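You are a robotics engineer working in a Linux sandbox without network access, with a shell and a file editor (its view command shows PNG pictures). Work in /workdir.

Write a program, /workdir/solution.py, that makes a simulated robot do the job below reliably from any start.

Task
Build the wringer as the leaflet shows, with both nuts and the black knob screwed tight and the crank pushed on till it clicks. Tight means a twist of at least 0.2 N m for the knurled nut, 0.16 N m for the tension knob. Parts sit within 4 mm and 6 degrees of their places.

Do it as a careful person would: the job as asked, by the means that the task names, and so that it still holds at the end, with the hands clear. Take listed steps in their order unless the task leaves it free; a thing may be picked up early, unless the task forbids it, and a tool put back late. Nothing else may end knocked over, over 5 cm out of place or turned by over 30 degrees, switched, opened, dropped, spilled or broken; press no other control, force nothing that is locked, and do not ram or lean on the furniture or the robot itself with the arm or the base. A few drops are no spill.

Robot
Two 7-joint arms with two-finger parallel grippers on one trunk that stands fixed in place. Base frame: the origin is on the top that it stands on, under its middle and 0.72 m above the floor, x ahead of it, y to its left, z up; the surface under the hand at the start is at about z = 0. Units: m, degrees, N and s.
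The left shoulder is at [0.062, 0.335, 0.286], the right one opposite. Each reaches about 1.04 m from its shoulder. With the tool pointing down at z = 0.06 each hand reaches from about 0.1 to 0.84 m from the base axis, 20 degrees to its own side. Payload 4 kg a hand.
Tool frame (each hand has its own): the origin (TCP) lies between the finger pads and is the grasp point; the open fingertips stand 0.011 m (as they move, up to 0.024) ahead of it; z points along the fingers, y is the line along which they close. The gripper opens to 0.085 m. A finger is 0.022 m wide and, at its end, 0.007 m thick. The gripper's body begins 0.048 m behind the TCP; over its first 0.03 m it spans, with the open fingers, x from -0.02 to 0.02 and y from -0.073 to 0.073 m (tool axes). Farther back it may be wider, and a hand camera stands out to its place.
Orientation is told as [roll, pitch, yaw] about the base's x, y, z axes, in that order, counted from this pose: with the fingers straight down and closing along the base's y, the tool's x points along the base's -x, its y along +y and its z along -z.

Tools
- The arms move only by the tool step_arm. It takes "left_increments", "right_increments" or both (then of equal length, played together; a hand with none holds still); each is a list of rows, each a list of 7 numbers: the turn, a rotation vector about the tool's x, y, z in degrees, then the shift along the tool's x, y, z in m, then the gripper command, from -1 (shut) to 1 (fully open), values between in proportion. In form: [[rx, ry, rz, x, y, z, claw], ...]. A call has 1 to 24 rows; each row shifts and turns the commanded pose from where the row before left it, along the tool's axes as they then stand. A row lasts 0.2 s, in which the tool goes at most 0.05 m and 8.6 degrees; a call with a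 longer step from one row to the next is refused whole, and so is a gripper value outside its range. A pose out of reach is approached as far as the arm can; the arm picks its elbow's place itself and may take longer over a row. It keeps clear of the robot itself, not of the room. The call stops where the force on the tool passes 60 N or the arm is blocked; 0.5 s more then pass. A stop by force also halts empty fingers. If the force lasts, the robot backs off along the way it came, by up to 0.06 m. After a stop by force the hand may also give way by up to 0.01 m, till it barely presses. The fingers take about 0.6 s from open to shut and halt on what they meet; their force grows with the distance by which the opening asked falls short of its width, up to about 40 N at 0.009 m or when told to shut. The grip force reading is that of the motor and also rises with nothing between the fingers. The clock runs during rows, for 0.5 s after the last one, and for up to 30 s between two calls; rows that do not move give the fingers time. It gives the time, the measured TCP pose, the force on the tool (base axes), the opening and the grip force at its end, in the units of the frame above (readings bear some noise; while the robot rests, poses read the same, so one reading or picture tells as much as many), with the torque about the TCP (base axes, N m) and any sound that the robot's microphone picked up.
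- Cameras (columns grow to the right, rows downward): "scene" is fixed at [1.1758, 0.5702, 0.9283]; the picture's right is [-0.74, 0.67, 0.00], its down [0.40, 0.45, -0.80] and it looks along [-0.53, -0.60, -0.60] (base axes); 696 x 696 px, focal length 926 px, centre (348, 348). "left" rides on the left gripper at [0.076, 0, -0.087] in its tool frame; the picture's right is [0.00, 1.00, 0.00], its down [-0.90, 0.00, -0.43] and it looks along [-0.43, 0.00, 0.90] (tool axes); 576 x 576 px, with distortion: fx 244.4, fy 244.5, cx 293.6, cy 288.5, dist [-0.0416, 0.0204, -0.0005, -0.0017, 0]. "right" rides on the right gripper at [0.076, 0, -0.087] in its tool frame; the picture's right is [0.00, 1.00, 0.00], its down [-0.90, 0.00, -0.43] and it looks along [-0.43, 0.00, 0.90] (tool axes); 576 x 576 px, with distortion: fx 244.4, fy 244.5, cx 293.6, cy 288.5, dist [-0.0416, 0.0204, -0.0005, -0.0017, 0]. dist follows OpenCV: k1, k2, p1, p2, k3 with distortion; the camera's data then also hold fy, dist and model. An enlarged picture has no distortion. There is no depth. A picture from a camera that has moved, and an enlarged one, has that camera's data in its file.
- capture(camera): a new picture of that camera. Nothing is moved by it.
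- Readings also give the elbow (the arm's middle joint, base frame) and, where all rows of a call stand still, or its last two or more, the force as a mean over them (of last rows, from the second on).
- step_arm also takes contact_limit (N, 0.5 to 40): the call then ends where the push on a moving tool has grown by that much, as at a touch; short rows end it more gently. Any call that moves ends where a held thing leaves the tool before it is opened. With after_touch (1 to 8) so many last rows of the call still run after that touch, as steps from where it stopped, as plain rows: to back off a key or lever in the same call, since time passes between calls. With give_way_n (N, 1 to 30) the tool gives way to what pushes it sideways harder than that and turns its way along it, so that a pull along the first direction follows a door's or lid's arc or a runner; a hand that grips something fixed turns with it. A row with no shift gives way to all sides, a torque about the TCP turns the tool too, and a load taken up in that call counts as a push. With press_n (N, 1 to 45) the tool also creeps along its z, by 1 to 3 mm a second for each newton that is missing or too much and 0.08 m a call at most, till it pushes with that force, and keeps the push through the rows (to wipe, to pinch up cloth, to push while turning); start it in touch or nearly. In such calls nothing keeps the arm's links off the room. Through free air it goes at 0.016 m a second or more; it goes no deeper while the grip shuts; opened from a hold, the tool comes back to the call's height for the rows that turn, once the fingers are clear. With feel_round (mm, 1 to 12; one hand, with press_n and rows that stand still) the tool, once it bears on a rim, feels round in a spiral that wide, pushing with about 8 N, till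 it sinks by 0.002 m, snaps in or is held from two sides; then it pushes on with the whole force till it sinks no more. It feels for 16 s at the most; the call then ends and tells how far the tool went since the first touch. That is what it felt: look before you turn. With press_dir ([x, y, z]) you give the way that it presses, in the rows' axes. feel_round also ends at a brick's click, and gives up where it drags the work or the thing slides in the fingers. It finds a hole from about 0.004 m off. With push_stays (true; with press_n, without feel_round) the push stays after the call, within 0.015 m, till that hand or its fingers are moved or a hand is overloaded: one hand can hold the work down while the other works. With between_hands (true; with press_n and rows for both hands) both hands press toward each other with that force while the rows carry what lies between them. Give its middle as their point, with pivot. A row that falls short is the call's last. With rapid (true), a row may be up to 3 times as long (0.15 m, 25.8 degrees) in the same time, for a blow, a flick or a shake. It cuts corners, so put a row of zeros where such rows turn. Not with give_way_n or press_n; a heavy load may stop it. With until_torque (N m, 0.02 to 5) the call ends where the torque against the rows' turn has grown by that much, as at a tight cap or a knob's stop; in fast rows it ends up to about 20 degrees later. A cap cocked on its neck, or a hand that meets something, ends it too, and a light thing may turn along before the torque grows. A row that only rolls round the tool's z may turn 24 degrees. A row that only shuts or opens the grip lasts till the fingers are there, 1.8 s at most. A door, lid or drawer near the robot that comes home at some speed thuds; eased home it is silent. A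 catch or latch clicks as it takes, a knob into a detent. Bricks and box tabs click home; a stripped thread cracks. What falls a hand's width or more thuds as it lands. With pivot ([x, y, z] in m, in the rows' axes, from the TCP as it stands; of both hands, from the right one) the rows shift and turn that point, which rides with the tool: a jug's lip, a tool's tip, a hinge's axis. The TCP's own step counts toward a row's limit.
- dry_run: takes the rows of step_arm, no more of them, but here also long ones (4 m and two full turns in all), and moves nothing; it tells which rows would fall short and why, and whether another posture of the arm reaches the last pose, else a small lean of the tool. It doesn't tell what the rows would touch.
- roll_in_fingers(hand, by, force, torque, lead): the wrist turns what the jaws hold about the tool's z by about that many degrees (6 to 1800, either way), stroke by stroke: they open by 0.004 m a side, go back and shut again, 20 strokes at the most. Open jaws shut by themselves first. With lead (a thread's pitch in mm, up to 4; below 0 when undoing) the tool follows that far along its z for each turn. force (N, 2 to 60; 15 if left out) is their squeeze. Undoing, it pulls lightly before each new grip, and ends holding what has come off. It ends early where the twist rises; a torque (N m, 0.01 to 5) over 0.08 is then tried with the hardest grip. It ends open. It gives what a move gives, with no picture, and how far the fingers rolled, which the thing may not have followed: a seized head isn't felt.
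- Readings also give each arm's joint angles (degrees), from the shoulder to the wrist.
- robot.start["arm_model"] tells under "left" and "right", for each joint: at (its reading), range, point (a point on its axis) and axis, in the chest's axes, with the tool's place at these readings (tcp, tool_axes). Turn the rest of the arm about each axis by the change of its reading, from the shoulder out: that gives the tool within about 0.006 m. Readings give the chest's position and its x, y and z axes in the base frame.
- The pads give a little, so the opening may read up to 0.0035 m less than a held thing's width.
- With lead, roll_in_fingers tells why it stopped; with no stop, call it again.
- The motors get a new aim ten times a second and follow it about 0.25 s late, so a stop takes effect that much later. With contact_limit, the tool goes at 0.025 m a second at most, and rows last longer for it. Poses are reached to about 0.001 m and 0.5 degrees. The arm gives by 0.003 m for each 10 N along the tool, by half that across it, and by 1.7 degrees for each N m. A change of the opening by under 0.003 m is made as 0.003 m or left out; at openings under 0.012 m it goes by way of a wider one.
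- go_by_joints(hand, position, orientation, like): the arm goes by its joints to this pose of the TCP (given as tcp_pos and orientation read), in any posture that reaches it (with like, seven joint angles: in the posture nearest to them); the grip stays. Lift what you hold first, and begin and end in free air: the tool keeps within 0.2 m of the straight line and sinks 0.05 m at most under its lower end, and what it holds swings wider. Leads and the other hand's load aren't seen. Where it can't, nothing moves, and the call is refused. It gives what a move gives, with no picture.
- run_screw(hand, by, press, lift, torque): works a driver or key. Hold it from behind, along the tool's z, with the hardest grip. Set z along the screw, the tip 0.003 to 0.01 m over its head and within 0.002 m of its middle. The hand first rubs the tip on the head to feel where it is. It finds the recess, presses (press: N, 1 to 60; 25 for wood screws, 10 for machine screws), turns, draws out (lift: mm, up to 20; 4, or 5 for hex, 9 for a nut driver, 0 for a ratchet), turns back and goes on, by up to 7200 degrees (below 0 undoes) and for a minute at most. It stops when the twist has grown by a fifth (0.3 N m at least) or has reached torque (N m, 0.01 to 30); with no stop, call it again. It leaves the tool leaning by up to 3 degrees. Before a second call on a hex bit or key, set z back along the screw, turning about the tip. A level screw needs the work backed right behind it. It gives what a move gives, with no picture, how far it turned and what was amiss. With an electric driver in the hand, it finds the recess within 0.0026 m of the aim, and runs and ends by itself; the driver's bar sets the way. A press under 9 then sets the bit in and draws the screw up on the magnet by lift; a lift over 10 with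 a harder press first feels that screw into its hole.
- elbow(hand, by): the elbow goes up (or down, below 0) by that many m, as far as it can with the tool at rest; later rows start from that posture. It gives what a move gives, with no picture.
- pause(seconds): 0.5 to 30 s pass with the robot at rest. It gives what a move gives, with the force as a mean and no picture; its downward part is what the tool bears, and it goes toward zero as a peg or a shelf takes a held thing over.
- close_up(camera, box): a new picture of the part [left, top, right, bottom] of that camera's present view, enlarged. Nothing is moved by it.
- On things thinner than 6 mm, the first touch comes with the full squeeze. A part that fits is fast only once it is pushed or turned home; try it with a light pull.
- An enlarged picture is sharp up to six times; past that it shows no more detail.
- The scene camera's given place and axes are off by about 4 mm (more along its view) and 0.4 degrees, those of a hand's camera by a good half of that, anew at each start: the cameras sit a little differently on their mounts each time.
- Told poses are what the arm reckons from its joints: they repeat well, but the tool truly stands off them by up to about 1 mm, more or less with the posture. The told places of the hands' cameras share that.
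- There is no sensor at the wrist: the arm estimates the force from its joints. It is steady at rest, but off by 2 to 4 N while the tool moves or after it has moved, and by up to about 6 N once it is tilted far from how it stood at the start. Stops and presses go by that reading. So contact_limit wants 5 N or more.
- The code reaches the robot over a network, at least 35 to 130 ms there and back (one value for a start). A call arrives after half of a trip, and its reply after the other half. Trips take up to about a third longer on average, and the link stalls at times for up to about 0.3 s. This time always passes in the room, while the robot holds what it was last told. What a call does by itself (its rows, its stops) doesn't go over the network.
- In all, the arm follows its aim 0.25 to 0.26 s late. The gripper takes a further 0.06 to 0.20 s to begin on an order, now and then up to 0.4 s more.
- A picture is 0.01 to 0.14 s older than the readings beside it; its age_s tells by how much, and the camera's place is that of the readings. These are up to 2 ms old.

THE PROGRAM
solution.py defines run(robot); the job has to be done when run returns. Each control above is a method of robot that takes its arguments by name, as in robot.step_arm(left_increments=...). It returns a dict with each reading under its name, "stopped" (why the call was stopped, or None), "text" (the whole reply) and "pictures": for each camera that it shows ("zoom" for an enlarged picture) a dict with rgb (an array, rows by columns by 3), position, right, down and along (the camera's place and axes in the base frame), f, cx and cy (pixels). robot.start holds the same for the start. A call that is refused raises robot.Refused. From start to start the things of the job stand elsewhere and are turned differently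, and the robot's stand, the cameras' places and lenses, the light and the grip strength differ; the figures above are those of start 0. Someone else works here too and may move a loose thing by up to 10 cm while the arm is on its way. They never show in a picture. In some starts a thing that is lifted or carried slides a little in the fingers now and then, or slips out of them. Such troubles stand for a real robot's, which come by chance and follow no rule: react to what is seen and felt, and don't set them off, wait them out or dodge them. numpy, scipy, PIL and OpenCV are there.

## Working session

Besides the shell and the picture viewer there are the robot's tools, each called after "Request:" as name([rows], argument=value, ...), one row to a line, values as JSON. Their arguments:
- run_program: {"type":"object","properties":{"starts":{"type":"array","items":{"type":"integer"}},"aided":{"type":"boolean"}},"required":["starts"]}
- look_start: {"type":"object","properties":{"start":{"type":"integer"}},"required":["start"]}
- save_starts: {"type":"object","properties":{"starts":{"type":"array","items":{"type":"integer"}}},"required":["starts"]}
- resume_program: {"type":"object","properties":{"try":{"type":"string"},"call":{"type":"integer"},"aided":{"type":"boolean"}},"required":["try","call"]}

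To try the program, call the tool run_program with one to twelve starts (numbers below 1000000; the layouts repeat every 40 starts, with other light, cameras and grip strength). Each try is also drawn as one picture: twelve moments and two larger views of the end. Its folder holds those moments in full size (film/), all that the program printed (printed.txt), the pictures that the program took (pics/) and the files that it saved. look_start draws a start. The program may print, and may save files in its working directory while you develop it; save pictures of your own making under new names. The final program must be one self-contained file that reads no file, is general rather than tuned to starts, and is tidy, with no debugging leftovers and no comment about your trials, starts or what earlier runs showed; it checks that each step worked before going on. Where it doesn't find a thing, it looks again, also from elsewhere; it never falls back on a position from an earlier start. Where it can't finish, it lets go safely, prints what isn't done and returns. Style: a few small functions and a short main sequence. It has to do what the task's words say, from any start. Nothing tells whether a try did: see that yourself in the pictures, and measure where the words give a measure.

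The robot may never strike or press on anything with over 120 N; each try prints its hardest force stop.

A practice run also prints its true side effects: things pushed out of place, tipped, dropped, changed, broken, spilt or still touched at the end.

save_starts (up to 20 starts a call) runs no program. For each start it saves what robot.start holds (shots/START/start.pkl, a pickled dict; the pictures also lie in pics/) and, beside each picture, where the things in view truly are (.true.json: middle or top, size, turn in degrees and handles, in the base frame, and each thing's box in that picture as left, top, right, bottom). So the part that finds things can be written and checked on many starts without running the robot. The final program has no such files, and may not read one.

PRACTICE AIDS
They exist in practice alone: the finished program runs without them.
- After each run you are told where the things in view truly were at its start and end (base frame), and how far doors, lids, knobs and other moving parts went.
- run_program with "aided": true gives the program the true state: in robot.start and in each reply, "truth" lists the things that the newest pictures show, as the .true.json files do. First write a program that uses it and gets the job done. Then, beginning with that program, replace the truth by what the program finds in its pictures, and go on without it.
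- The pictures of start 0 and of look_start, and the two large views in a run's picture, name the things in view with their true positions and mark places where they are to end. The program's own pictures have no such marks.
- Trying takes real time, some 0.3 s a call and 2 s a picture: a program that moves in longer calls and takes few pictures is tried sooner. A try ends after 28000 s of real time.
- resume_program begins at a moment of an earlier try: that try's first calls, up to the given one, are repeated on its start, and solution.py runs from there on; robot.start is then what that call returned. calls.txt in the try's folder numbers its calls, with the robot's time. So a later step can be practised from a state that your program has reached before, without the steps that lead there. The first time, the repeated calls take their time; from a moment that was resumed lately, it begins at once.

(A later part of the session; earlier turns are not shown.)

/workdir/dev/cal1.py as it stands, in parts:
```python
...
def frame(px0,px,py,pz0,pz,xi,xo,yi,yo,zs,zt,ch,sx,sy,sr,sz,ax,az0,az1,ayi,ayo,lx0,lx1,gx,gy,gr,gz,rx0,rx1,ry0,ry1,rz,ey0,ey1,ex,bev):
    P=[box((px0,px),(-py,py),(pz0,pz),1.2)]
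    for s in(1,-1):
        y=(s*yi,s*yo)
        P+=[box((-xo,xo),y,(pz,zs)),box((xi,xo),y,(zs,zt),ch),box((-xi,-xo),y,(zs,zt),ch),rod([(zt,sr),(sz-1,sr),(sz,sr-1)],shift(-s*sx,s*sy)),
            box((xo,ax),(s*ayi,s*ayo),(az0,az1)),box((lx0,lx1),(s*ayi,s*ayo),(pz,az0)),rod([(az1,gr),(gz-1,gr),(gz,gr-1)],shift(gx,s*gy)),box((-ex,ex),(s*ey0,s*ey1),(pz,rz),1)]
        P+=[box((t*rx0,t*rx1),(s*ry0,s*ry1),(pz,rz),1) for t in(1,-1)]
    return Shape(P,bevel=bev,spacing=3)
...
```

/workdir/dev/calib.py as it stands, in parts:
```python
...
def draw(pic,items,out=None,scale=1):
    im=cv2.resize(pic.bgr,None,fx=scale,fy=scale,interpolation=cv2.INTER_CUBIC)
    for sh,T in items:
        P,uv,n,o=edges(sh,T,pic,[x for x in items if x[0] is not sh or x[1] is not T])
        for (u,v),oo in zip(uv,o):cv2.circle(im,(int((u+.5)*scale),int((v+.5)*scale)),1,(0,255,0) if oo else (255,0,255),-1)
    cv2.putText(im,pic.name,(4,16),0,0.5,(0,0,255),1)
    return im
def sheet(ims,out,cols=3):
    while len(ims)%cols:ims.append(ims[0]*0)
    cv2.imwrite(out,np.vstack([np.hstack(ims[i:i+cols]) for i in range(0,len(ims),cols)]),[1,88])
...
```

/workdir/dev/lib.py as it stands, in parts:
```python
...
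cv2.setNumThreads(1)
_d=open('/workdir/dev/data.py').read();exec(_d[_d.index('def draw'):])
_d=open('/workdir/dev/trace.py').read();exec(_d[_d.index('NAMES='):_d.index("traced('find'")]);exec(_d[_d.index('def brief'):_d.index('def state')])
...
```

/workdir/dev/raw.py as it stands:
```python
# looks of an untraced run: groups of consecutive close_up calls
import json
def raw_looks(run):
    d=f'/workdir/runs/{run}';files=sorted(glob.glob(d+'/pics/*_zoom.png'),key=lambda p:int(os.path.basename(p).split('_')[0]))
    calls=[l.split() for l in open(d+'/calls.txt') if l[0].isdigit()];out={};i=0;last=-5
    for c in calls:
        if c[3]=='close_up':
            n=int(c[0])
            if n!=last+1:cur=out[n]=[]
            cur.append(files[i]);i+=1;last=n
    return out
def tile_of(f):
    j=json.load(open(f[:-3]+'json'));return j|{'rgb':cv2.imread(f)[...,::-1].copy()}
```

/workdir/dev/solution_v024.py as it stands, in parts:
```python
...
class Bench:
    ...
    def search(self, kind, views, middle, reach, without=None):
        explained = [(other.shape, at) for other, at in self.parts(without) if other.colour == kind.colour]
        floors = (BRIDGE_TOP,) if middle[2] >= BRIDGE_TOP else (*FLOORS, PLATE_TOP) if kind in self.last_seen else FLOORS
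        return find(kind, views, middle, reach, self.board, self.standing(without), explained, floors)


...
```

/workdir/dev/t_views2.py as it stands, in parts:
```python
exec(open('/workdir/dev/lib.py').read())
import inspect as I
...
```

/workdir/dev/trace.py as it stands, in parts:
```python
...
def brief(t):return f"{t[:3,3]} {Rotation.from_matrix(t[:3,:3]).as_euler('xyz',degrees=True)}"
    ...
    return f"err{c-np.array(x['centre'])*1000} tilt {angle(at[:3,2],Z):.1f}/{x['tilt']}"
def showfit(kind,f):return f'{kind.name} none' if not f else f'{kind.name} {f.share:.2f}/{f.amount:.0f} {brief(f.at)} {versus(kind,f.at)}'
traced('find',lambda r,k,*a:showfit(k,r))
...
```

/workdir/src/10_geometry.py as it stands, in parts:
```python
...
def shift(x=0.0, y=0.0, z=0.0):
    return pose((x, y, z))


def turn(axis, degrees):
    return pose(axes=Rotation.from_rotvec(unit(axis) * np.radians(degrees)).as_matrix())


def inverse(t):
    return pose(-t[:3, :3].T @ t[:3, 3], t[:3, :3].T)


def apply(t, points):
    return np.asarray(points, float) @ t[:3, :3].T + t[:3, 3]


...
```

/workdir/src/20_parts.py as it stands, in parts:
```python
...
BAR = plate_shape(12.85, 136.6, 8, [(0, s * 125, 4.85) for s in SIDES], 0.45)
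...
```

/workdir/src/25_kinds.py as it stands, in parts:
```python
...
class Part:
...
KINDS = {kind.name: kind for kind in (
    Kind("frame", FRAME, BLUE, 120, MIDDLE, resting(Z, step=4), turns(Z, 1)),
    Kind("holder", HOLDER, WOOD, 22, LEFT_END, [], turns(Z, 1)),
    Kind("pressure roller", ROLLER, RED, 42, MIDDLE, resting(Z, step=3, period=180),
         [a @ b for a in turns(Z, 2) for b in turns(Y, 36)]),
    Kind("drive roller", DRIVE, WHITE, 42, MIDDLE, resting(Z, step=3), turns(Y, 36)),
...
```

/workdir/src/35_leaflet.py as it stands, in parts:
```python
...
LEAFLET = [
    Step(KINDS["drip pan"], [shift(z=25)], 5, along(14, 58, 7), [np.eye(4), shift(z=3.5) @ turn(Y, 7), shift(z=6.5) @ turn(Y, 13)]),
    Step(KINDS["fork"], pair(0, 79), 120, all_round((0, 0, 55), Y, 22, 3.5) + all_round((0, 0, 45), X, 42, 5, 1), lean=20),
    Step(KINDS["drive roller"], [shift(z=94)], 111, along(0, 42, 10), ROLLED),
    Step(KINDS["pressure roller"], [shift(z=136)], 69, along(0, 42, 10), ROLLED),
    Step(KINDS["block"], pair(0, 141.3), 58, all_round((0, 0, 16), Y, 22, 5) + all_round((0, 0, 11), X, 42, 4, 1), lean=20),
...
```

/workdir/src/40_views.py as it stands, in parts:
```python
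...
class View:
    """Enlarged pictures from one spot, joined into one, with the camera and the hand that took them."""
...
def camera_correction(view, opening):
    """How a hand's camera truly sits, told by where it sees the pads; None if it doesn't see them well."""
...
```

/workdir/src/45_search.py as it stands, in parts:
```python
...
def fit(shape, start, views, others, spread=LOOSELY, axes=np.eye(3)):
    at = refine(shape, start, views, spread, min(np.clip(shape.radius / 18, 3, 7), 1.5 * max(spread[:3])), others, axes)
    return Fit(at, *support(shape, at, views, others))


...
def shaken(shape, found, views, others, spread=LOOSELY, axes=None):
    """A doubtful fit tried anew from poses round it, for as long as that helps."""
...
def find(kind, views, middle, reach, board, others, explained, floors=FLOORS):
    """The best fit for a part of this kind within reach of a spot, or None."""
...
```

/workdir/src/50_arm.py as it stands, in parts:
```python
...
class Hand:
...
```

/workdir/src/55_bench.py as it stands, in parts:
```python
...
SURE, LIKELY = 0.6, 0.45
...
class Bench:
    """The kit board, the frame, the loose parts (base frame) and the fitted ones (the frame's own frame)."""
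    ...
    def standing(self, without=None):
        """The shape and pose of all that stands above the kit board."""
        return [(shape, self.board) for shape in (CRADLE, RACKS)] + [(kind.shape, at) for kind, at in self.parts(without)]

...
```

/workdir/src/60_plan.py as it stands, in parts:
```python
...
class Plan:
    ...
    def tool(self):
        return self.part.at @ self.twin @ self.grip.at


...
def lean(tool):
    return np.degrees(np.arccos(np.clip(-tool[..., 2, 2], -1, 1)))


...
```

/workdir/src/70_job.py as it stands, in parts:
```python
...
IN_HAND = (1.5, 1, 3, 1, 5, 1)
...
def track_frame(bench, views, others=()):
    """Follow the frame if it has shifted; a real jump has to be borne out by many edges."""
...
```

View /tmp/m.jpg

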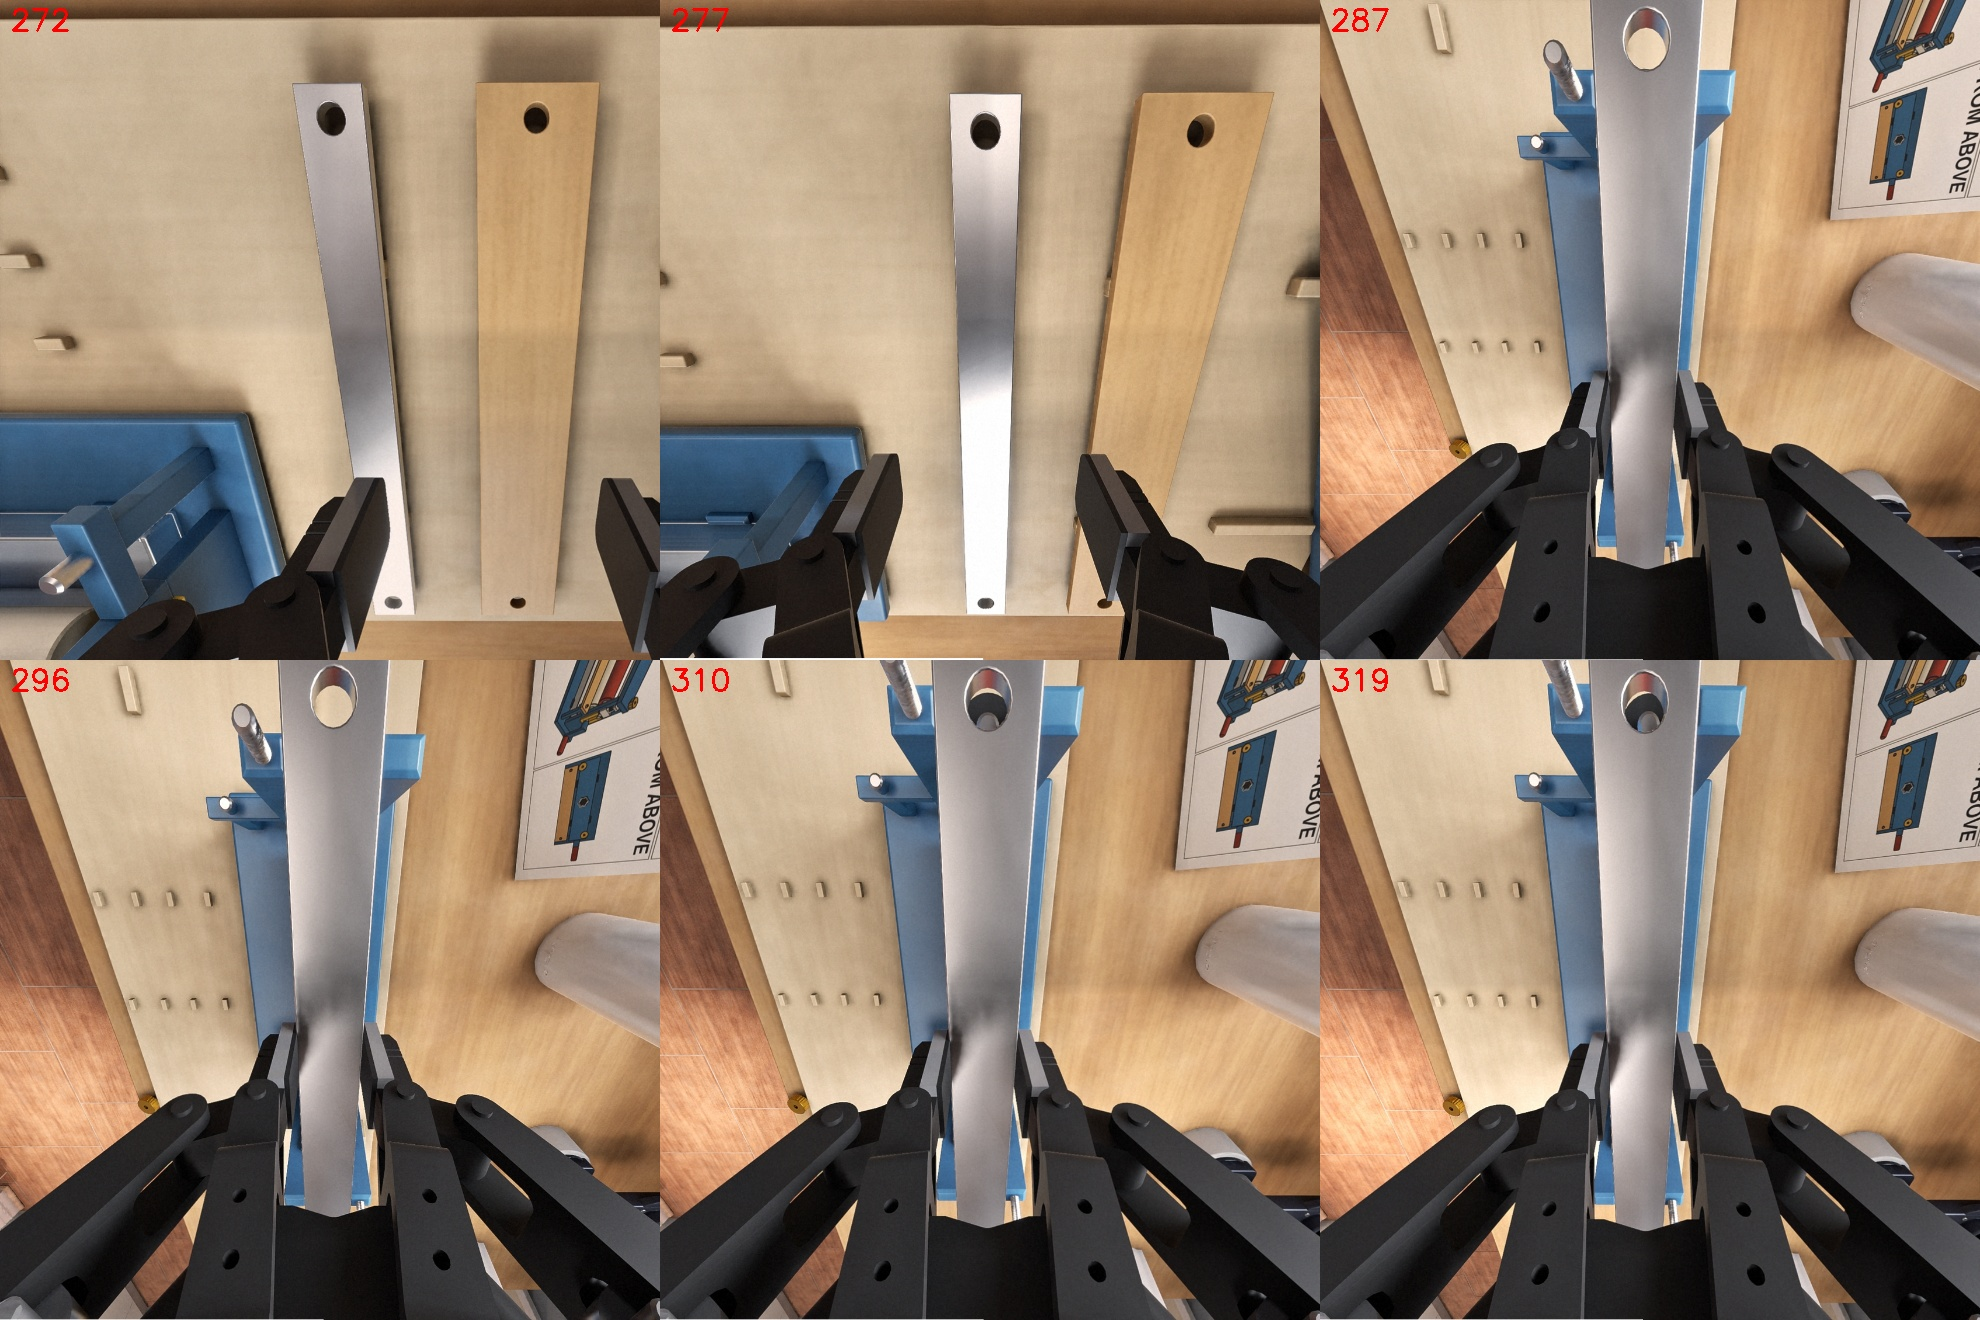

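```bash
cd /workdir && cat > /tmp/a.py <<'EOF'
exec(open('/workdir/dev/lib.py').read());exec(open('/workdir/dev/raw.py').read())
L=raw_looks('034_start48027')
st=pickle.load(open('/workdir/shots/48027/start.pkl','rb'))
class R:start=st
h=Hand(R,'right')
v=View([tile_of(f) for f in L[5]],h.mount,np.eye(4),85)
corr=camera_correction(v,85.1);print(brief(corr))
V=lambda k,o:View([tile_of(f) for f in L[k]],h.mount,corr,o)
f=fit(BAR,shift(435,-545,17)@turn(Z,90),[V(272,58),V(277,58)],[]);print(f.share,brief(f.at))
g=[g for g in LEAFLET[6].grips if g.cost==0 and lean(g.at)<1]
load=inverse(g[0].at);print(brief(load))
ims=[]
for k in (287,296,301,310,319):
    view=V(k,25);axes=view.tool[:3,:3]
    held=fit(BAR,view.tool@load,[view],[],IN_HAND,axes)
    slid=shaken(BAR,held,[view],[],(8,1,8,1,12,1),axes)
    print(k,brief(view.tool),'held',f'{held.share:.2f}/{held.amount:.0f}',brief(inverse(view.tool)@held.at),'slid',f'{slid.share:.2f}/{slid.amount:.0f}',brief(inverse(view.tool)@slid.at))
    held = slid if slid.share > SURE + 0.05 and slid.evidence > 1.17 * held.evidence else held
    if held.share>LIKELY:load=inverse(view.tool)@held.at
    for dx in range(-16,17,4):
        f=fit(BAR,view.tool@shift(dx)@inverse(g[0].at),[view],[],(8,1,8,1,12,1),axes);print('    ',dx,f'{f.share:.2f}/{f.amount:.0f}',brief(inverse(view.tool)@f.at))
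    ims.append((view,view.tool@load))
pickle.dump((h.mount,corr),open('/tmp/mc.pkl','wb'))
import inspect as I
print(open('/workdir/dev/data.py').read()[open('/workdir/dev/data.py').read().index('def draw'):])
EOF
OMP_NUM_THREADS=1 python3 /tmp/a.py; cat src/10_geometry.py | sed -n 60,220p
```

```text
[-1.   2.4  8.8] [ 0. -0. -0.]
0.8045674408881504 [ 435.  -545.3   16. ] [ 0.1  2.  90.2]
[-20.   0.  22.] [180.   0.  90.]
287 [ 350.7 -349.9  242.8] [179.7   0.  -90. ] held 0.79/16 [-21.   -0.   20.8] [178.7   0.   90.1] slid 0.79/16 [-21.   -0.   20.8] [178.7   0.   90.1]
     -16 0.69/17 [-35.2  -0.1  19.8] [178.7  -0.   90.1]
     -12 0.69/18 [-28.6  -0.1  20. ] [178.8  -0.   90.1]
     -8 0.69/18 [-28.6  -0.1  20. ] [178.7  -0.   90.1]
     -4 0.82/16 [-21.2  -0.   20.2] [178.7   0.   90.1]
     0 0.82/16 [-21.2  -0.   20.3] [178.7   0.   90.1]
     4 0.65/16 [-21.2  -0.1  16.8] [-179.5   -0.2   90.1]
     8 0.85/15 [-11.9  -0.   20.3] [178.8  -0.   90.1]
     12 0.86/15 [-8.5 -0.  20.3] [178.7  -0.   90.1]
     16 0.90/13 [-4.  -0.  20.4] [178.7   0.   90.1]
296 [ 351.2 -352.4  237.9] [179.7  -0.3 -89.8] held 0.82/16 [-21.2  -0.   20.5] [179.1   0.   90.1] slid 0.82/16 [-21.2  -0.   20.5] [179.1   0.   90.1]
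     -16 0.68/17 [-35.2  -0.1  20. ] [179.1  -0.   90.1]
     -12 0.70/18 [-28.6  -0.1  20.2] [179.1  -0.   90.1]
     -8 0.70/18 [-28.6  -0.1  20.2] [179.1  -0.   90.1]
     -4 0.82/16 [-21.2  -0.   20.4] [179.1   0.   90.1]
     0 0.82/16 [-21.2  -0.   20.4] [179.1   0.   90.1]
     4 0.60/16 [-21.3  -0.1  16.6] [-179.3   -0.1   90.1]
     8 0.86/15 [-12.   -0.   20.3] [179.2  -0.   90.1]
     12 0.87/15 [-8.6 -0.  20.4] [179.1  -0.   90.1]
     16 0.91/13 [-4.  -0.  20.4] [179.2   0.   90.1]
301 [ 351.7 -340.   240.7] [179.9  -0.  -89.8] held 0.82/16 [-21.2  -0.   20.4] [179.2   0.1  90.1] slid 0.82/16 [-21.2  -0.   20.4] [179.2   0.1  90.1]
     -16 0.68/17 [-35.6  -0.1  20. ] [179.1  -0.   90.1]
     -12 0.70/18 [-29.2  -0.1  20.1] [179.2   0.   90.1]
     -8 0.70/18 [-29.2  -0.   20.1] [179.2   0.   90.1]
     -4 0.82/16 [-21.3  -0.   20.4] [179.2   0.1  90.1]
     0 0.82/16 [-21.2  -0.   20.4] [179.2   0.1  90.1]
     4 0.58/16 [-21.2  -0.   16.6] [-179.5    0.1   90.1]
     8 0.86/15 [-12.7  -0.   20.3] [179.2   0.   90.1]
     12 0.88/15 [-8.6 -0.  20.4] [179.2  -0.1  90.1]
     16 0.90/13 [-4.  -0.  20.5] [179.2   0.   90.1]
310 [ 350.9 -339.4  241. ] [179.9  -0.2 -89.9] held 0.82/16 [-21.4  -0.1  20.2] [178.9   0.1  90.2] slid 0.82/16 [-21.4  -0.1  20.2] [178.9   0.1  90.2]
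     -16 0.68/17 [-35.7  -0.1  19.7] [178.8  -0.   90.2]
     -12 0.71/18 [-29.2  -0.1  19.9] [178.9   0.   90.2]
     -8 0.71/18 [-25.9  -0.1  20. ] [178.9   0.   90.2]
     -4 0.82/16 [-21.4  -0.1  20.2] [178.9   0.   90.2]
     0 0.65/16 [-20.8  -0.1  16.9] [-180.     0.2   90.2]
     4 0.66/16 [-20.8  -0.1  16.9] [-180.     0.2   90.2]
     8 0.87/15 [-12.9  -0.1  20.2] [178.9   0.   90.2]
     12 0.88/15 [-8.7 -0.1 20.3] [178.9  -0.   90.2]
     16 0.90/13 [-4.  -0.  20.3] [178.9   0.   90.2]
319 [ 351.1 -339.3  240. ] [179.9  -0.3 -89.5] held 0.82/16 [-21.5   0.   19.8] [178.2   0.1  90. ] slid 0.82/16 [-21.5   0.   19.8] [178.2   0.1  90. ]
     -16 0.67/17 [-35.7  -0.   19.3] [178.1  -0.   90. ]
     -12 0.69/17 [-29.3  -0.   19.4] [178.1   0.   90. ]
     -8 0.69/17 [-29.3  -0.   19.4] [178.1   0.   90. ]
     -4 0.82/16 [-21.5  -0.   19.8] [178.2   0.   90. ]
     0 0.61/16 [-21.    0.   16.2] [179.3   0.1  90. ]
     4 0.61/16 [-21.    0.   16.2] [179.3   0.1  90.1]
     8 0.84/15 [-12.   -0.   19.9] [178.1  -0.1  90. ]
     12 0.85/15 [-8.7 -0.  20.1] [178.2  -0.1  90. ]
     16 0.91/13 [-4.1 -0.  20.2] [178.1   0.   90. ]
def draw(view,items,label='',crop=None,size=None):
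    im=(view.rgb[...,::-1]*255).clip(0,255).astype(np.uint8).copy();k=1;o=np.zeros(2)
    if crop is not None:
        c=view.project(crop[0]);h=int(crop[1]*view.scale(crop[0]));o=np.round(c-h);k=size/(2*h)
        im=cv2.warpAffine(im,np.array([[k,0,(0.5-o[0])*k-0.5],[0,k,(0.5-o[1])*k-0.5]]),(size,size),flags=cv2.INTER_CUBIC)
    elif size:k=size/im.shape[1];im=cv2.resize(im,(size,size),interpolation=cv2.INTER_AREA);k=np.array([k,size/view.size[1]])
    for sh,T in items:
        P,n,ol=view.edges(sh,T,[x for x in items if x[1] is not T])
        for uv,oo in zip(view.project(P),ol):
            u,v=((uv-o+.5)*k).astype(int)
            cv2.circle(im,(int(u),int(v)),1,(0,200,0) if oo else (255,0,255),-1)
    cv2.putText(im,str(label),(4,14),0,0.45,(0,0,255),1)
    return im
def sheet(ims,out='/tmp/m.jpg',cols=4):
    ims=list(ims)
    while len(ims)%cols:ims.append(ims[0]*0)
    cv2.imwrite(out,np.vstack([np.hstack(ims[i:i+cols]) for i in range(0,len(ims),cols)]),[1,88])

    return turn(Z, np.degrees(np.arctan2(t[1, 0], t[0, 0])))


def level(t):
    return shift(*t[:2, 3]) @ heading(t)


def box(x, y, z, chamfer=0.0):
    """Corners of a box from its three spans; the chamfer runs round its top."""
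    x, y, z = sorted(x), sorted(y), sorted(z)
    corners = [(a, b, c) for a in x for b in y for c in (z[0], z[1] - chamfer)]
    if chamfer:
        corners += [(a, b, z[1]) for a in (x[0] + chamfer, x[1] - chamfer) for b in (y[0] + chamfer, y[1] - chamfer)]
    return np.array(corners, float)


def rod(profile, at=np.eye(4), sides=24):
    """Corners of a turned piece from (height, radius) pairs along the z of `at`."""
    a = np.arange(sides) * 2 * np.pi / sides
    return apply(at, np.vstack([np.c_[r * np.cos(a), r * np.sin(a), np.full(sides, z)] for z, r in profile]))


def hull_edges(corners):
    """The face planes of a convex piece, and its edges as (start, end, normal, normal)."""
    hull = ConvexHull(corners)
    planes = hull.equations
    same = np.abs(planes[:, None] - planes[None]).max(2) < 1e-4
    face = same.argmax(1)
    edges = [(*corners[np.delete(hull.simplices[i], k)], planes[i, :3], planes[j, :3])
             for i in range(len(planes)) for k, j in enumerate(hull.neighbors[i]) if face[i] < face[j]]
    return planes[np.unique(face)], edges


class Shape:
    """A body made of convex pieces, with sample points along its edges and round the mouths of its holes."""

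    def __init__(self, pieces, holes=(), bevel=0.0, spacing=2.0, smooth=False):
        self.pieces, self.bevel = pieces, bevel
        hulls = [hull_edges(p) for p in pieces]
        self.planes = np.vstack([planes for planes, _ in hulls])
        self.first = np.cumsum([0] + [len(planes) for planes, _ in hulls[:-1]])
        self.corners = np.vstack(pieces)
        self.middle = (self.corners.min(0) + self.corners.max(0)) / 2
        self.radius = np.linalg.norm(self.corners - self.middle, axis=1).max()
        samples = []
        for a, b, n1, n2 in (edge for _, edges in hulls for edge in edges):
            count = max(1, round(np.linalg.norm(b - a) / spacing))
            samples += [(a + (b - a) * (i + 0.5) / count, unit(b - a), n1, n2) for i in range(count)]
        samples = np.array(samples)
        point, _, n1, n2 = samples.transpose(1, 0, 2)
        flush = [self.distance(point + 0.4 * unit(np.cross(a, np.cross(b, a))) - 0.01 * a) < 0 for a, b in ((n1, n2), (n2, n1))]
        samples = samples[~(flush[0] | flush[1]) & (self.distance(point + 0.3 * unit(n1 + n2)) >= 0)]
        self.skin = samples[:, 0]
        crease = (samples[:, 2] * samples[:, 3]).sum(1) < (-1 if smooth else 0.85)
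        for at, radius in holes:
            ring = apply(at, [(radius * np.cos(a), radius * np.sin(a), 0) for a in np.arange(24) * np.pi / 12])
            samples = np.vstack([samples, [(p, unit(np.cross(at[:3, 2], p - at[:3, 3])), at[:3, 2], at[:3, 2]) for p in ring]])
        self.samples = samples
        self.crease = np.r_[crease, np.ones(len(samples) - len(crease), bool)]

    def distance(self, points):
        """Roughly how far each point lies outside the body; below zero inside."""
        heights = points @ self.planes[:, :3].T + self.planes[:, 3]
        return np.maximum.reduceat(heights, self.first, axis=1).min(1)

    def hides(self, points, eye, margin=-0.3):
        """Which points have the body, grown by the margin, between them and the eye."""
        rays = eye - points
        along = np.clip(((self.middle - points) * rays).sum(1) / (rays * rays).sum(1), 0, 1)
        near = np.linalg.norm(points + along[:, None] * rays - self.middle, axis=1) < self.radius + 3
        hidden = np.zeros(len(points), bool)
        if near.any():
            height = points[near] @ self.planes[:, :3].T + self.planes[:, 3] - margin
            climb = rays[near] @ self.planes[:, :3].T
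            crossing = -height / np.where(np.abs(climb) < 1e-9, 1e-9, climb)
            enter = np.maximum.reduceat(np.where(climb < 0, crossing, 0), self.first, axis=1)
            leave = np.minimum.reduceat(np.where(climb >= 0, crossing, 1), self.first, axis=1)
            hidden[near] = (np.maximum(enter, 0) < leave).any(1)
        return hidden

    def edges_from(self, eye, most):
        """Points, directions and outline flags of the edges that the body shows to the eye, up to so many."""
        point, tangent, n1, n2 = self.samples.transpose(1, 0, 2)
        view = unit(eye - point)
        facing1, facing2 = (view * n1).sum(1), (view * n2).sum(1)
        outline = facing1 * facing2 < 0
        shown = np.flatnonzero(outline | (self.crease & (facing1 > 0.1) & (facing2 > 0.1)))
        shown = shown[::1 + len(shown) // most]
        shown = shown[~self.hides(point[shown], eye)]
        point, tangent, n1, n2, view, outline = (a[shown] for a in (point, tangent, n1, n2, view, outline))
        sideways = unit(np.cross(tangent, view))
        flip = np.where((sideways * (n1 + n2)).sum(1) < 0, -1, 1)[:, None]
        outward = np.where(outline[:, None], sideways * flip, unit(n1 + n2))
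        core = point - self.bevel * (n1 + n2) / (1 + (n1 * n2).sum(1, keepdims=True))
        return core + self.bevel * outward, tangent * flip, outline
```

```bash
cd /workdir && cat > /tmp/b.py <<'EOF'
exec(open('/workdir/dev/lib.py').read());exec(open('/workdir/dev/raw.py').read())
L=raw_looks('034_start48027')
mount,corr=pickle.load(open('/tmp/mc.pkl','rb'))
V=lambda k,o:View([tile_of(f) for f in L[k]],mount,corr,o)
g=[g for g in LEAFLET[6].grips if g.cost==0 and lean(g.at)<1]
view=V(296,25);axes=view.tool[:3,:3];ims=[]
for dx in (0,4,12):
    f=fit(BAR,view.tool@shift(dx)@inverse(g[0].at),[view],[],(8,1,8,1,12,1),axes)
    ims.append(draw(view,[(BAR,f.at)],f'{f.share:.2f}',(apply(view.tool,(90,0,12)),28),620))
for k in (330,335,340):ims.append(draw(V(k,34),[],k,size=620))
sheet(ims,cols=3)
EOF
OMP_NUM_THREADS=1 python3 /tmp/b.py; cat dev/t_jumps.py; cat dev/t_long.py
```

```text
import glob,re,numpy as np
for f in sorted(glob.glob('runs/02[0-9]_*/log.txt')):
    L=open(f).read().split('\n');step='';sh=''
    for l in L:
        if l.startswith('== STEP'):step=' '.join(l.split()[2:4])
        if l.startswith('   look') and 'sight' in l:sh='';n=l.split()[1]
        if 'shaken' in l and not sh:sh=l.strip()
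        if 'held change' in l:
            a=[np.array(x.split(),float) for x in re.findall(r'\[([^\]]*)\]',l)]
            if np.linalg.norm(a[0])>6 or np.linalg.norm(a[1])>8 or (len(a)>4 and np.linalg.norm(a[4])>6):print(f.split('/')[1],n,step,sh,a[0],a[1],l[l.find('err'):])
exec(open('/workdir/dev/lib.py').read())
import collections
TODO=[(s,seat) for s in LEAFLET for seat in s.seats]
def one(f):
    n=int(re.search(r'state(\d+)',f)[1]);step,seat=TODO[n];b=bench_of(pickle.load(open(f,'rb'))['bench'])
    q=[q for q in b.loose if q.kind is step.kind]
    if not q:return (step.kind.name,'missing')
    p=plan_step(b,step,seat,q[0],RIGHT)
    return (step.kind.name,'NONE') if p.cost==np.inf else (step.kind.name,int(round(abs(apply(p.grip.at,(0,0,16))[1])/10)*10),p.seats)
import multiprocessing as mp
fs=[f for n in (0,3,4,9,10,14) for f in glob.glob(f'/workdir/runs/02[0-3]_*/state{n}.pkl')]
for k,v in sorted(collections.Counter(mp.Pool(2).map(one,fs)).items(),key=str):print(k,v)
```

View /tmp/m.jpg

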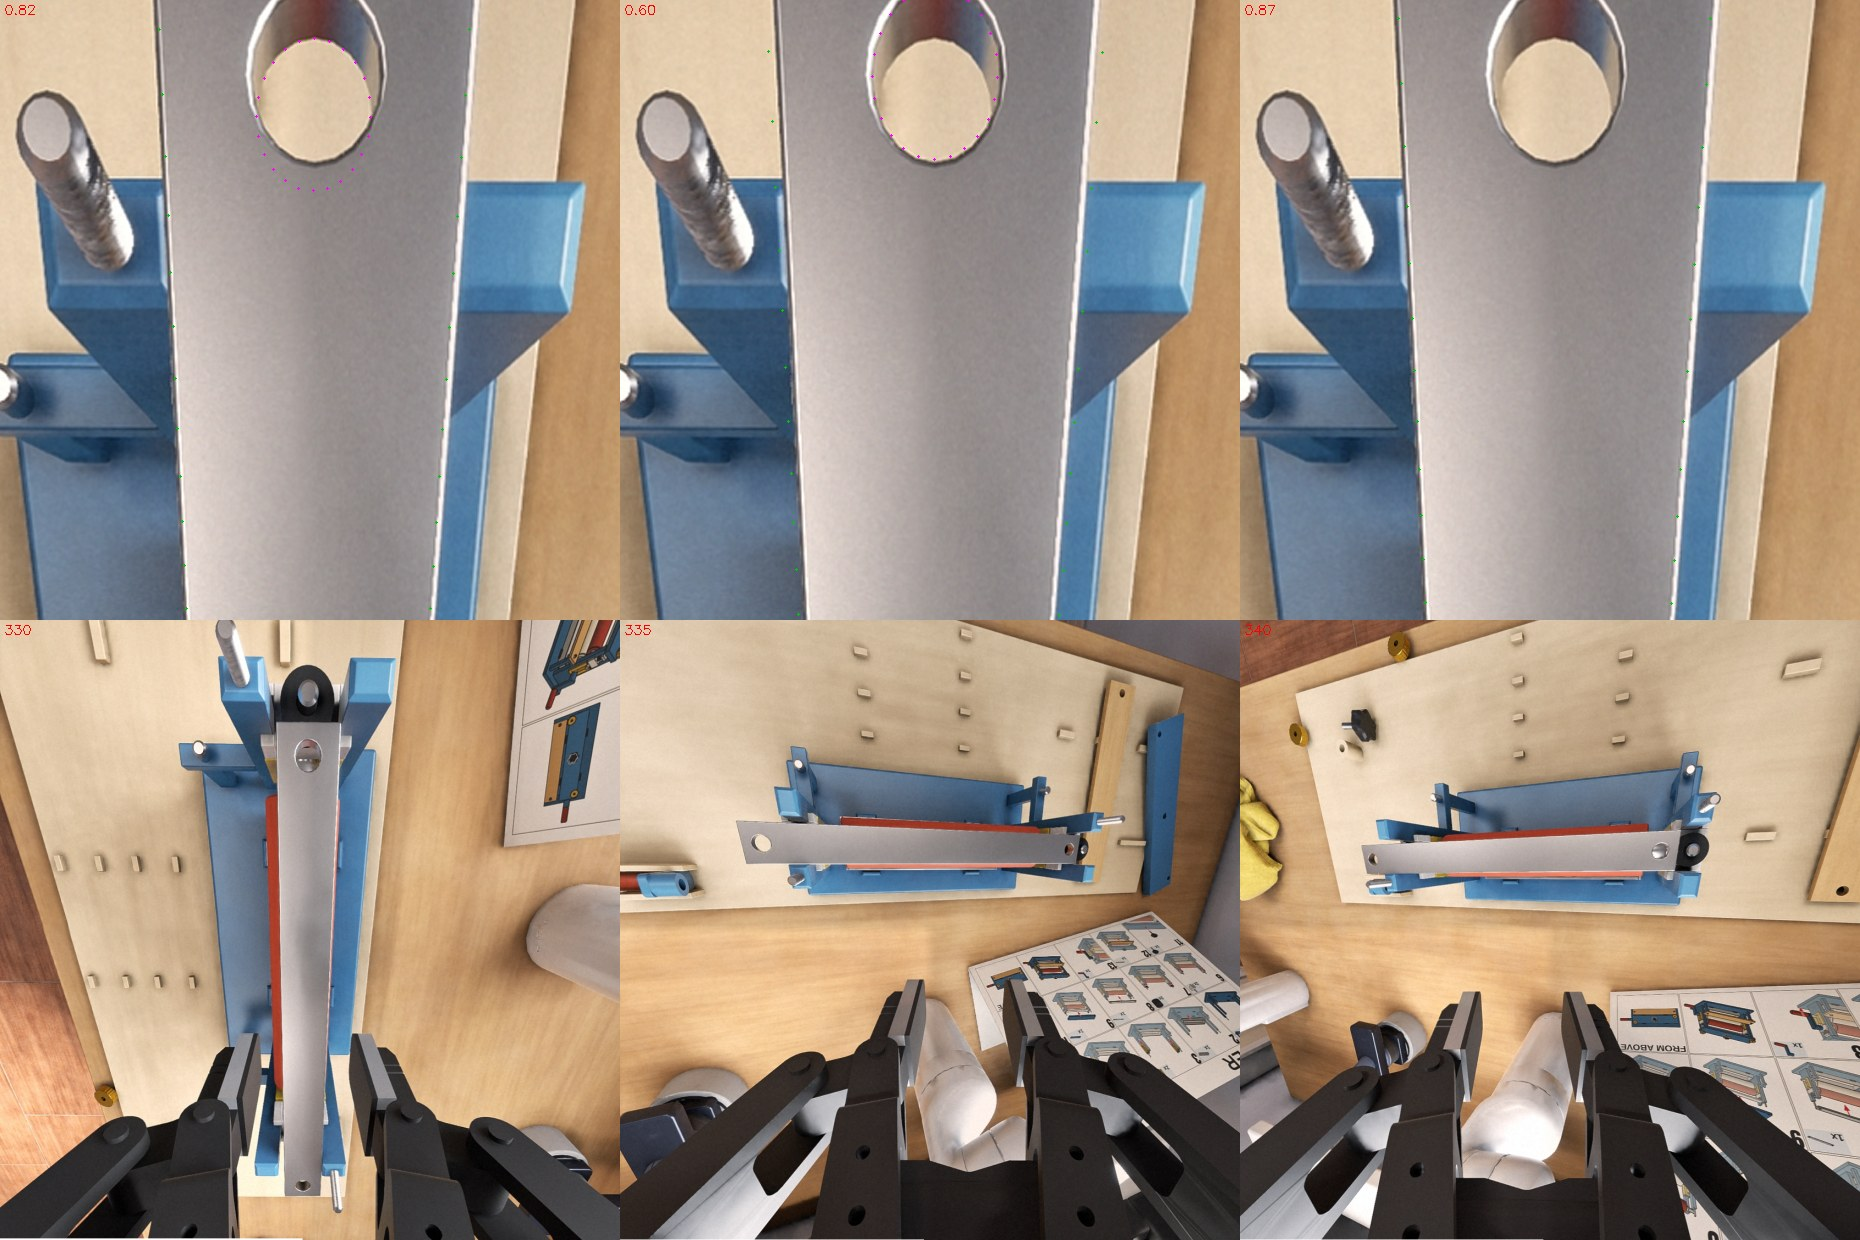

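```bash
cd /workdir && grep -n -A4 '^def along' dev/solution_v024.py; grep -n 'Step(KINDS\["bar\|Step(KINDS\["bridge' dev/solution_v024.py; ls -d runs/*/log.txt | wc -l; ls runs/*/looks.pkl | wc -l; df -h /workdir | tail -1; du -sh runs; cat > dev/t_attempts.py <<'EOF'
import glob,re,numpy as np,collections,sys
C=collections.defaultdict(list);H=collections.defaultdict(list)
for f in sorted(glob.glob(f'runs/{sys.argv[1] if len(sys.argv)>1 else "0[23]*"}/log.txt')):
    step='';sh=[];first=True
    for l in open(f):
        if l.startswith('== STEP'):step=' '.join(l.split()[3:l.split().index('call')]) if l.split()[2]!='stow' else 'stow'
        if l.startswith('  choose') and 'seats' in l:seats='seats True' in l
        if l.startswith('  take'):sh=[];first=True
        if 'SHORT' in l:sh.append(float(re.search(r'SHORT (\S+)',l)[1]))
        if 'held change' in l and first:
            a=[np.array(x.split(),float) for x in re.findall(r'\[([^\]]*)\]',l)];H[step].append(np.r_[a[0],a[1]]);first=False
        if l.startswith('  deliver') and seats and sh:C[step].append((f.split('/')[1],sh));sh=[]
np.set_printoptions(precision=1,suppress=True,linewidth=200)
for k,v in C.items():
    h=np.array(H[k]);print(k,len(v),collections.Counter(len(s) for _,s in v),'med',np.median(h,0)[[0,2,4]],'p90',np.percentile(abs(h),90,axis=0)[[0,2,4]],'max',abs(h).max(0)[[0,2,4]])
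    for r,s in v:
        if len(s)>1:print('      ',r,s)
EOF
python3 dev/t_attempts.py
```

```text
412:def along(height, width, depth, lead=0):
413-    """Grips across a long part: best deep and at its middle, else shallow or toward an end."""
414-    return [grip for y, off in ((0, 0), (-30, 2), (30, 2), (-60, 4), (60, 4)) for less, shallow in ((0, 0), (3.5, 1))
415-            for grip in pinches((0, y, height), X, width, depth - less, NEAR_UPRIGHT, off + shallow, lead)]
416-
460:    Step(KINDS["bar"], [shift(z=179)], 20, along(4, 26, 6, 20)),
461:    Step(KINDS["bridge"], [shift(z=199)], 26, along(7, 60, 7, 20)),
90
86
/dev/vda        252G  9.3G   72G  12% /
7.8G	runs
drip pan 66 Counter({1: 66}) med [ 0.1 -0.2 -0.2] p90 [0.8 4.1 0.5] max [2.2 6.7 0.7]
fork 126 Counter({1: 125, 2: 1}) med [ 0.  -0.2  0. ] p90 [0.8 1.4 0.3] max [ 1.8 13.1  2.1]
       023_start35 [3.8, 0.4]
drive roller 64 Counter({1: 60, 2: 3, 3: 1}) med [ 0.2 -0.6 -0.1] p90 [1.  2.8 0.5] max [16.6  3.6  1.4]
       020_start25 [32.1, 33.7]
       021_start15 [3.4, 1.0]
       023_start5 [6.3, 8.2, 1.1]
       027_start31023 [3.2, 1.7]
pressure roller 61 Counter({1: 60, 2: 1}) med [-0.2 -0.2  0.1] p90 [1.1 2.7 0.7] max [1.4 4.2 1.8]
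       027_start32024 [3.6, 0.2]
block 128 Counter({1: 127, 2: 1}) med [ 0.1 -0.1 -0.1] p90 [0.8 1.3 0.4] max [ 1.5 10.3  6.1]
       021_start11 [3.8, 0.0]
buffer 124 Counter({1: 119, 2: 5}) med [-0.6  0.5 -0.6] p90 [1.5 2.1 1. ] max [ 9.1 12.4 27.2]
       020_start1 [10.2, 0.6]
       021_start10 [11.9, -0.2]
       021_start13 [10.4, 1.5]
       021_start16 [14.1, 0.5]
       021_start8 [7.4, 1.2]
bar 63 Counter({1: 61, 2: 2}) med [-0.1 -1.2 -0.2] p90 [0.9 2.2 0.8] max [ 2.6 15.3  1.6]
       020_start19 [4.6, 1.0]
       027_start33015 [30.6, 84.7]
bridge 64 Counter({1: 64}) med [0.3 0.1 0.1] p90 [0.9 3.3 1.8] max [2.  6.9 4.7]
nut 117 Counter({1: 116, 2: 1}) med [-0.6  0.5  1.6] p90 [1.2 1.9 3.2] max [ 2.1  4.5 10.9]
       031_start42036 [3.3, 1.7]
knob 56 Counter({1: 56}) med [-0.1  0.  -0.2] p90 [1.4 1.9 2.6] max [ 5.7  4.3 19.2]
feed board 56 Counter({1: 55, 2: 1}) med [-0.3 -0.3 -0.1] p90 [1.2 1.6 0.6] max [1.6 3.  1.2]
       022_start26 [3.1, 1.5]
crank 58 Counter({1: 57, 4: 1}) med [ 0.2  0.1 -0.6] p90 [1.  1.4 1.7] max [2.5 5.2 3.8]
       020_start0 [12.8, 13.6, 16.5, 17.0]
stow 26 Counter({1: 26}) med [ 0.4 -0.5 -0.2] p90 [1.4 1.9 1.3] max [1.7 3.4 4.5]
```

```bash
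cd /workdir && grep -B1 'is_seated MISHAP' runs/0[123]*/log.txt | grep seen_near | cut -c1-220; echo; grep -h 'Trying again\|Stopped' runs/02[4-6]*/printed.txt runs/034*/printed.txt | sed 's/the [a-z ]* slipped/X slipped/' | sort | uniq -c | sort -rn
```

```text
runs/019_start25/log.txt-  seen_near (0.5s) drip pan 0.73/44 OFF 4.5 vs seat [-0.9 -0.7 -2.9] [0.7 0.7 0.3] err[-0.5  1.4 -2.9] tilt 1.0/0
runs/020_start0/log.txt-  seen_near (2.2s) buffer 0.43/25 OFF 12.9 vs seat [-9.3 -8.2 -2.7] [ 7.9 -0.2 32.8] err[-111.4  -33.1  151.4] tilt 7.9/0
runs/020_start25/log.txt-  seen_near (2.8s) knob 0.38/66 OFF 19.1 vs seat [-6.2 19.3  6.7] [41.3 22.5  9.6] err[16.3 -0.1 -2.6] tilt 46.1/65
runs/021_start25/log.txt-  seen_near (2.5s) drip pan 0.59/45 OFF 9.4 vs seat [0.7 5.  6.5] [-1.4  0.9  0.5] err[-0.8 15.7  4.3] tilt 1.7/2
runs/023_start9/log.txt-  seen_near (1.0s) drip pan 0.72/50 OFF 9.4 vs seat [-3.9  0.9 -3.4] [-0.3 10.2 -0.3] err[-3.1 -1.1 -3.5] tilt 10.2/0
runs/027_start33015/log.txt-  seen_near (8.7s) bar 0.62/16 OFF 59.4 vs seat [  6.1  -0.7 -40.4] [-7.8  1.3 -0.6] err[-67.2 -33.2  44.2] tilt 8.0/39

     21 Trying again: X slipped out.
     16 Trying again: there is no way to grip the knob.
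      5 Trying again: the fingers did not close on the part.
      4 Trying again: there is no way to grip the bar.
      2 Trying again: the drip pan is not in its seat.
      2 Trying again: the buffer is no longer where it was.
      1 Trying again: there is no way to grip the nut.
      1 Trying again: the knob is no longer where it was.
      1 Trying again: the bar is not in its seat.
      1 Stopped: the knob could not be fitted. Not done: knob, feed board, crank.
      1 Stopped: no bar is to be seen. Not done: bar, bridge, nut, nut, knob, feed board, crank.
```

```bash
cd /workdir && cat > /tmp/c.py <<'EOF'
exec(open('/workdir/dev/lib.py').read());exec(open('/workdir/dev/raw.py').read())
L=raw_looks('034_start48027')
mount,corr=pickle.load(open('/tmp/mc.pkl','rb'))
V=lambda k,o:View([tile_of(f) for f in L[k]],mount,corr,o)
TODO=[(s,seat) for s in LEAFLET for seat in s.seats]
b=Bench();b.frame=b.board=shift(350,-330);b.fitted+=[Part(s.kind,seat) for s,seat in TODO[:9]]
views=[V(335,34),V(340,34)];track_frame(b,views);print(brief(b.frame))
seat=b.frame@TODO[9][1];others=b.standing()
def sh(f):return f'{f.share:.2f}/{f.amount:.0f} {brief(inverse(seat)@f.at)}'
f=fit(BAR,seat,[V(330,34)],others,(2,2,2,3,3,3));print('one',sh(f))
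f=fit(BAR,seat,views,others,(2,2,2,3,3,3));print('two',sh(f))
f=shaken(BAR,f,views,others);print('shaken',sh(f))
t=time.time()
for y in range(-12,49,12):
    for z in (0,12,24):print(y,z,sh(fit(BAR,seat@shift(0,y,z),views,others)))
print(time.time()-t)
for fl in (160,170,180):
    t=time.time();f=find(KINDS['bar'],views,seat[:3,3],200,b.board,others,[],(fl,));print(fl,f and sh(f),time.time()-t)
EOF
OMP_NUM_THREADS=1 python3 /tmp/c.py
```

```text
[ 350.3 -331.1   -0.1] [-0.  -0.   0.4]
one 0.54/25 [-1.3  0.3  0.6] [ 2.8 -0.  -0. ]
two 0.39/50 [-1.4 -0.7 -0.6] [ 0.5  0.  -0.1]
shaken 0.57/51 [-1.  20.5  3.4] [ 1.3 -1.5 -0.5]
-12 0 0.35/50 [ -1.6 -13.3  -1.1] [-1.  -0.3 -0.2]
-12 12 0.32/51 [ -0.4 -11.5   7.7] [ -1.  -10.   -0.2]
-12 24 0.27/53 [ 0.4 -9.  21. ] [ -0.3 -14.7  -0.2]
0 0 0.43/50 [-2.   1.8  6. ] [ 2.4  6.9 -0.1]
0 12 0.39/51 [-1.5 -1.1 15.9] [ 1.3 -0.4 -0.1]
0 24 0.35/52 [ 0.1  2.6 28.7] [ -2.1 -13.2   0.5]
12 0 0.42/50 [-1.2 11.2  2.4] [ 1.7 -1.3 -0.5]
12 12 0.46/51 [-1.2 11.  13.1] [ 0.9 -1.9 -0.2]
12 24 0.40/51 [-1.9 17.6 24.3] [-3.4  1.3 -0.5]
24 0 0.59/51 [-1.1 20.5  3.5] [ 1.3 -1.1 -0.3]
24 12 0.52/51 [-1.8 20.4  7.3] [-0.2  3.7 -0.5]
24 24 0.33/53 [ 1.6 23.4 21.2] [ -1.  -20.1   0.1]
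36 0 0.36/50 [-1.6 39.2  0.3] [-2.   0.8 -0.3]
36 12 0.37/51 [-1.5 36.2  9.5] [-1.5  5.9 -0.5]
36 24 0.28/50 [-1.1 46.1 29. ] [-4.   0.2  0.2]
48 0 0.31/52 [ 0.3 48.3  2.8] [ -3.8 -12.8   0.4]
48 12 0.34/50 [-1.6 43.4 19.8] [ 1.   0.1 -0.1]
48 24 0.26/53 [ 2.2 51.2 24.8] [ -1.8 -24.2   0.6]
1.86299467086792
160 0.59/51 [-1.1 20.5  3.5] [ -1.3   1.4 179.6] 8.857009410858154
170 0.60/51 [-1.2 20.6  3.6] [ 1.3 -1.1 -0.3] 6.450204133987427
180 0.59/51 [-1.1 20.5  3.5] [ -1.3   1.2 179.7] 7.097121000289917
```

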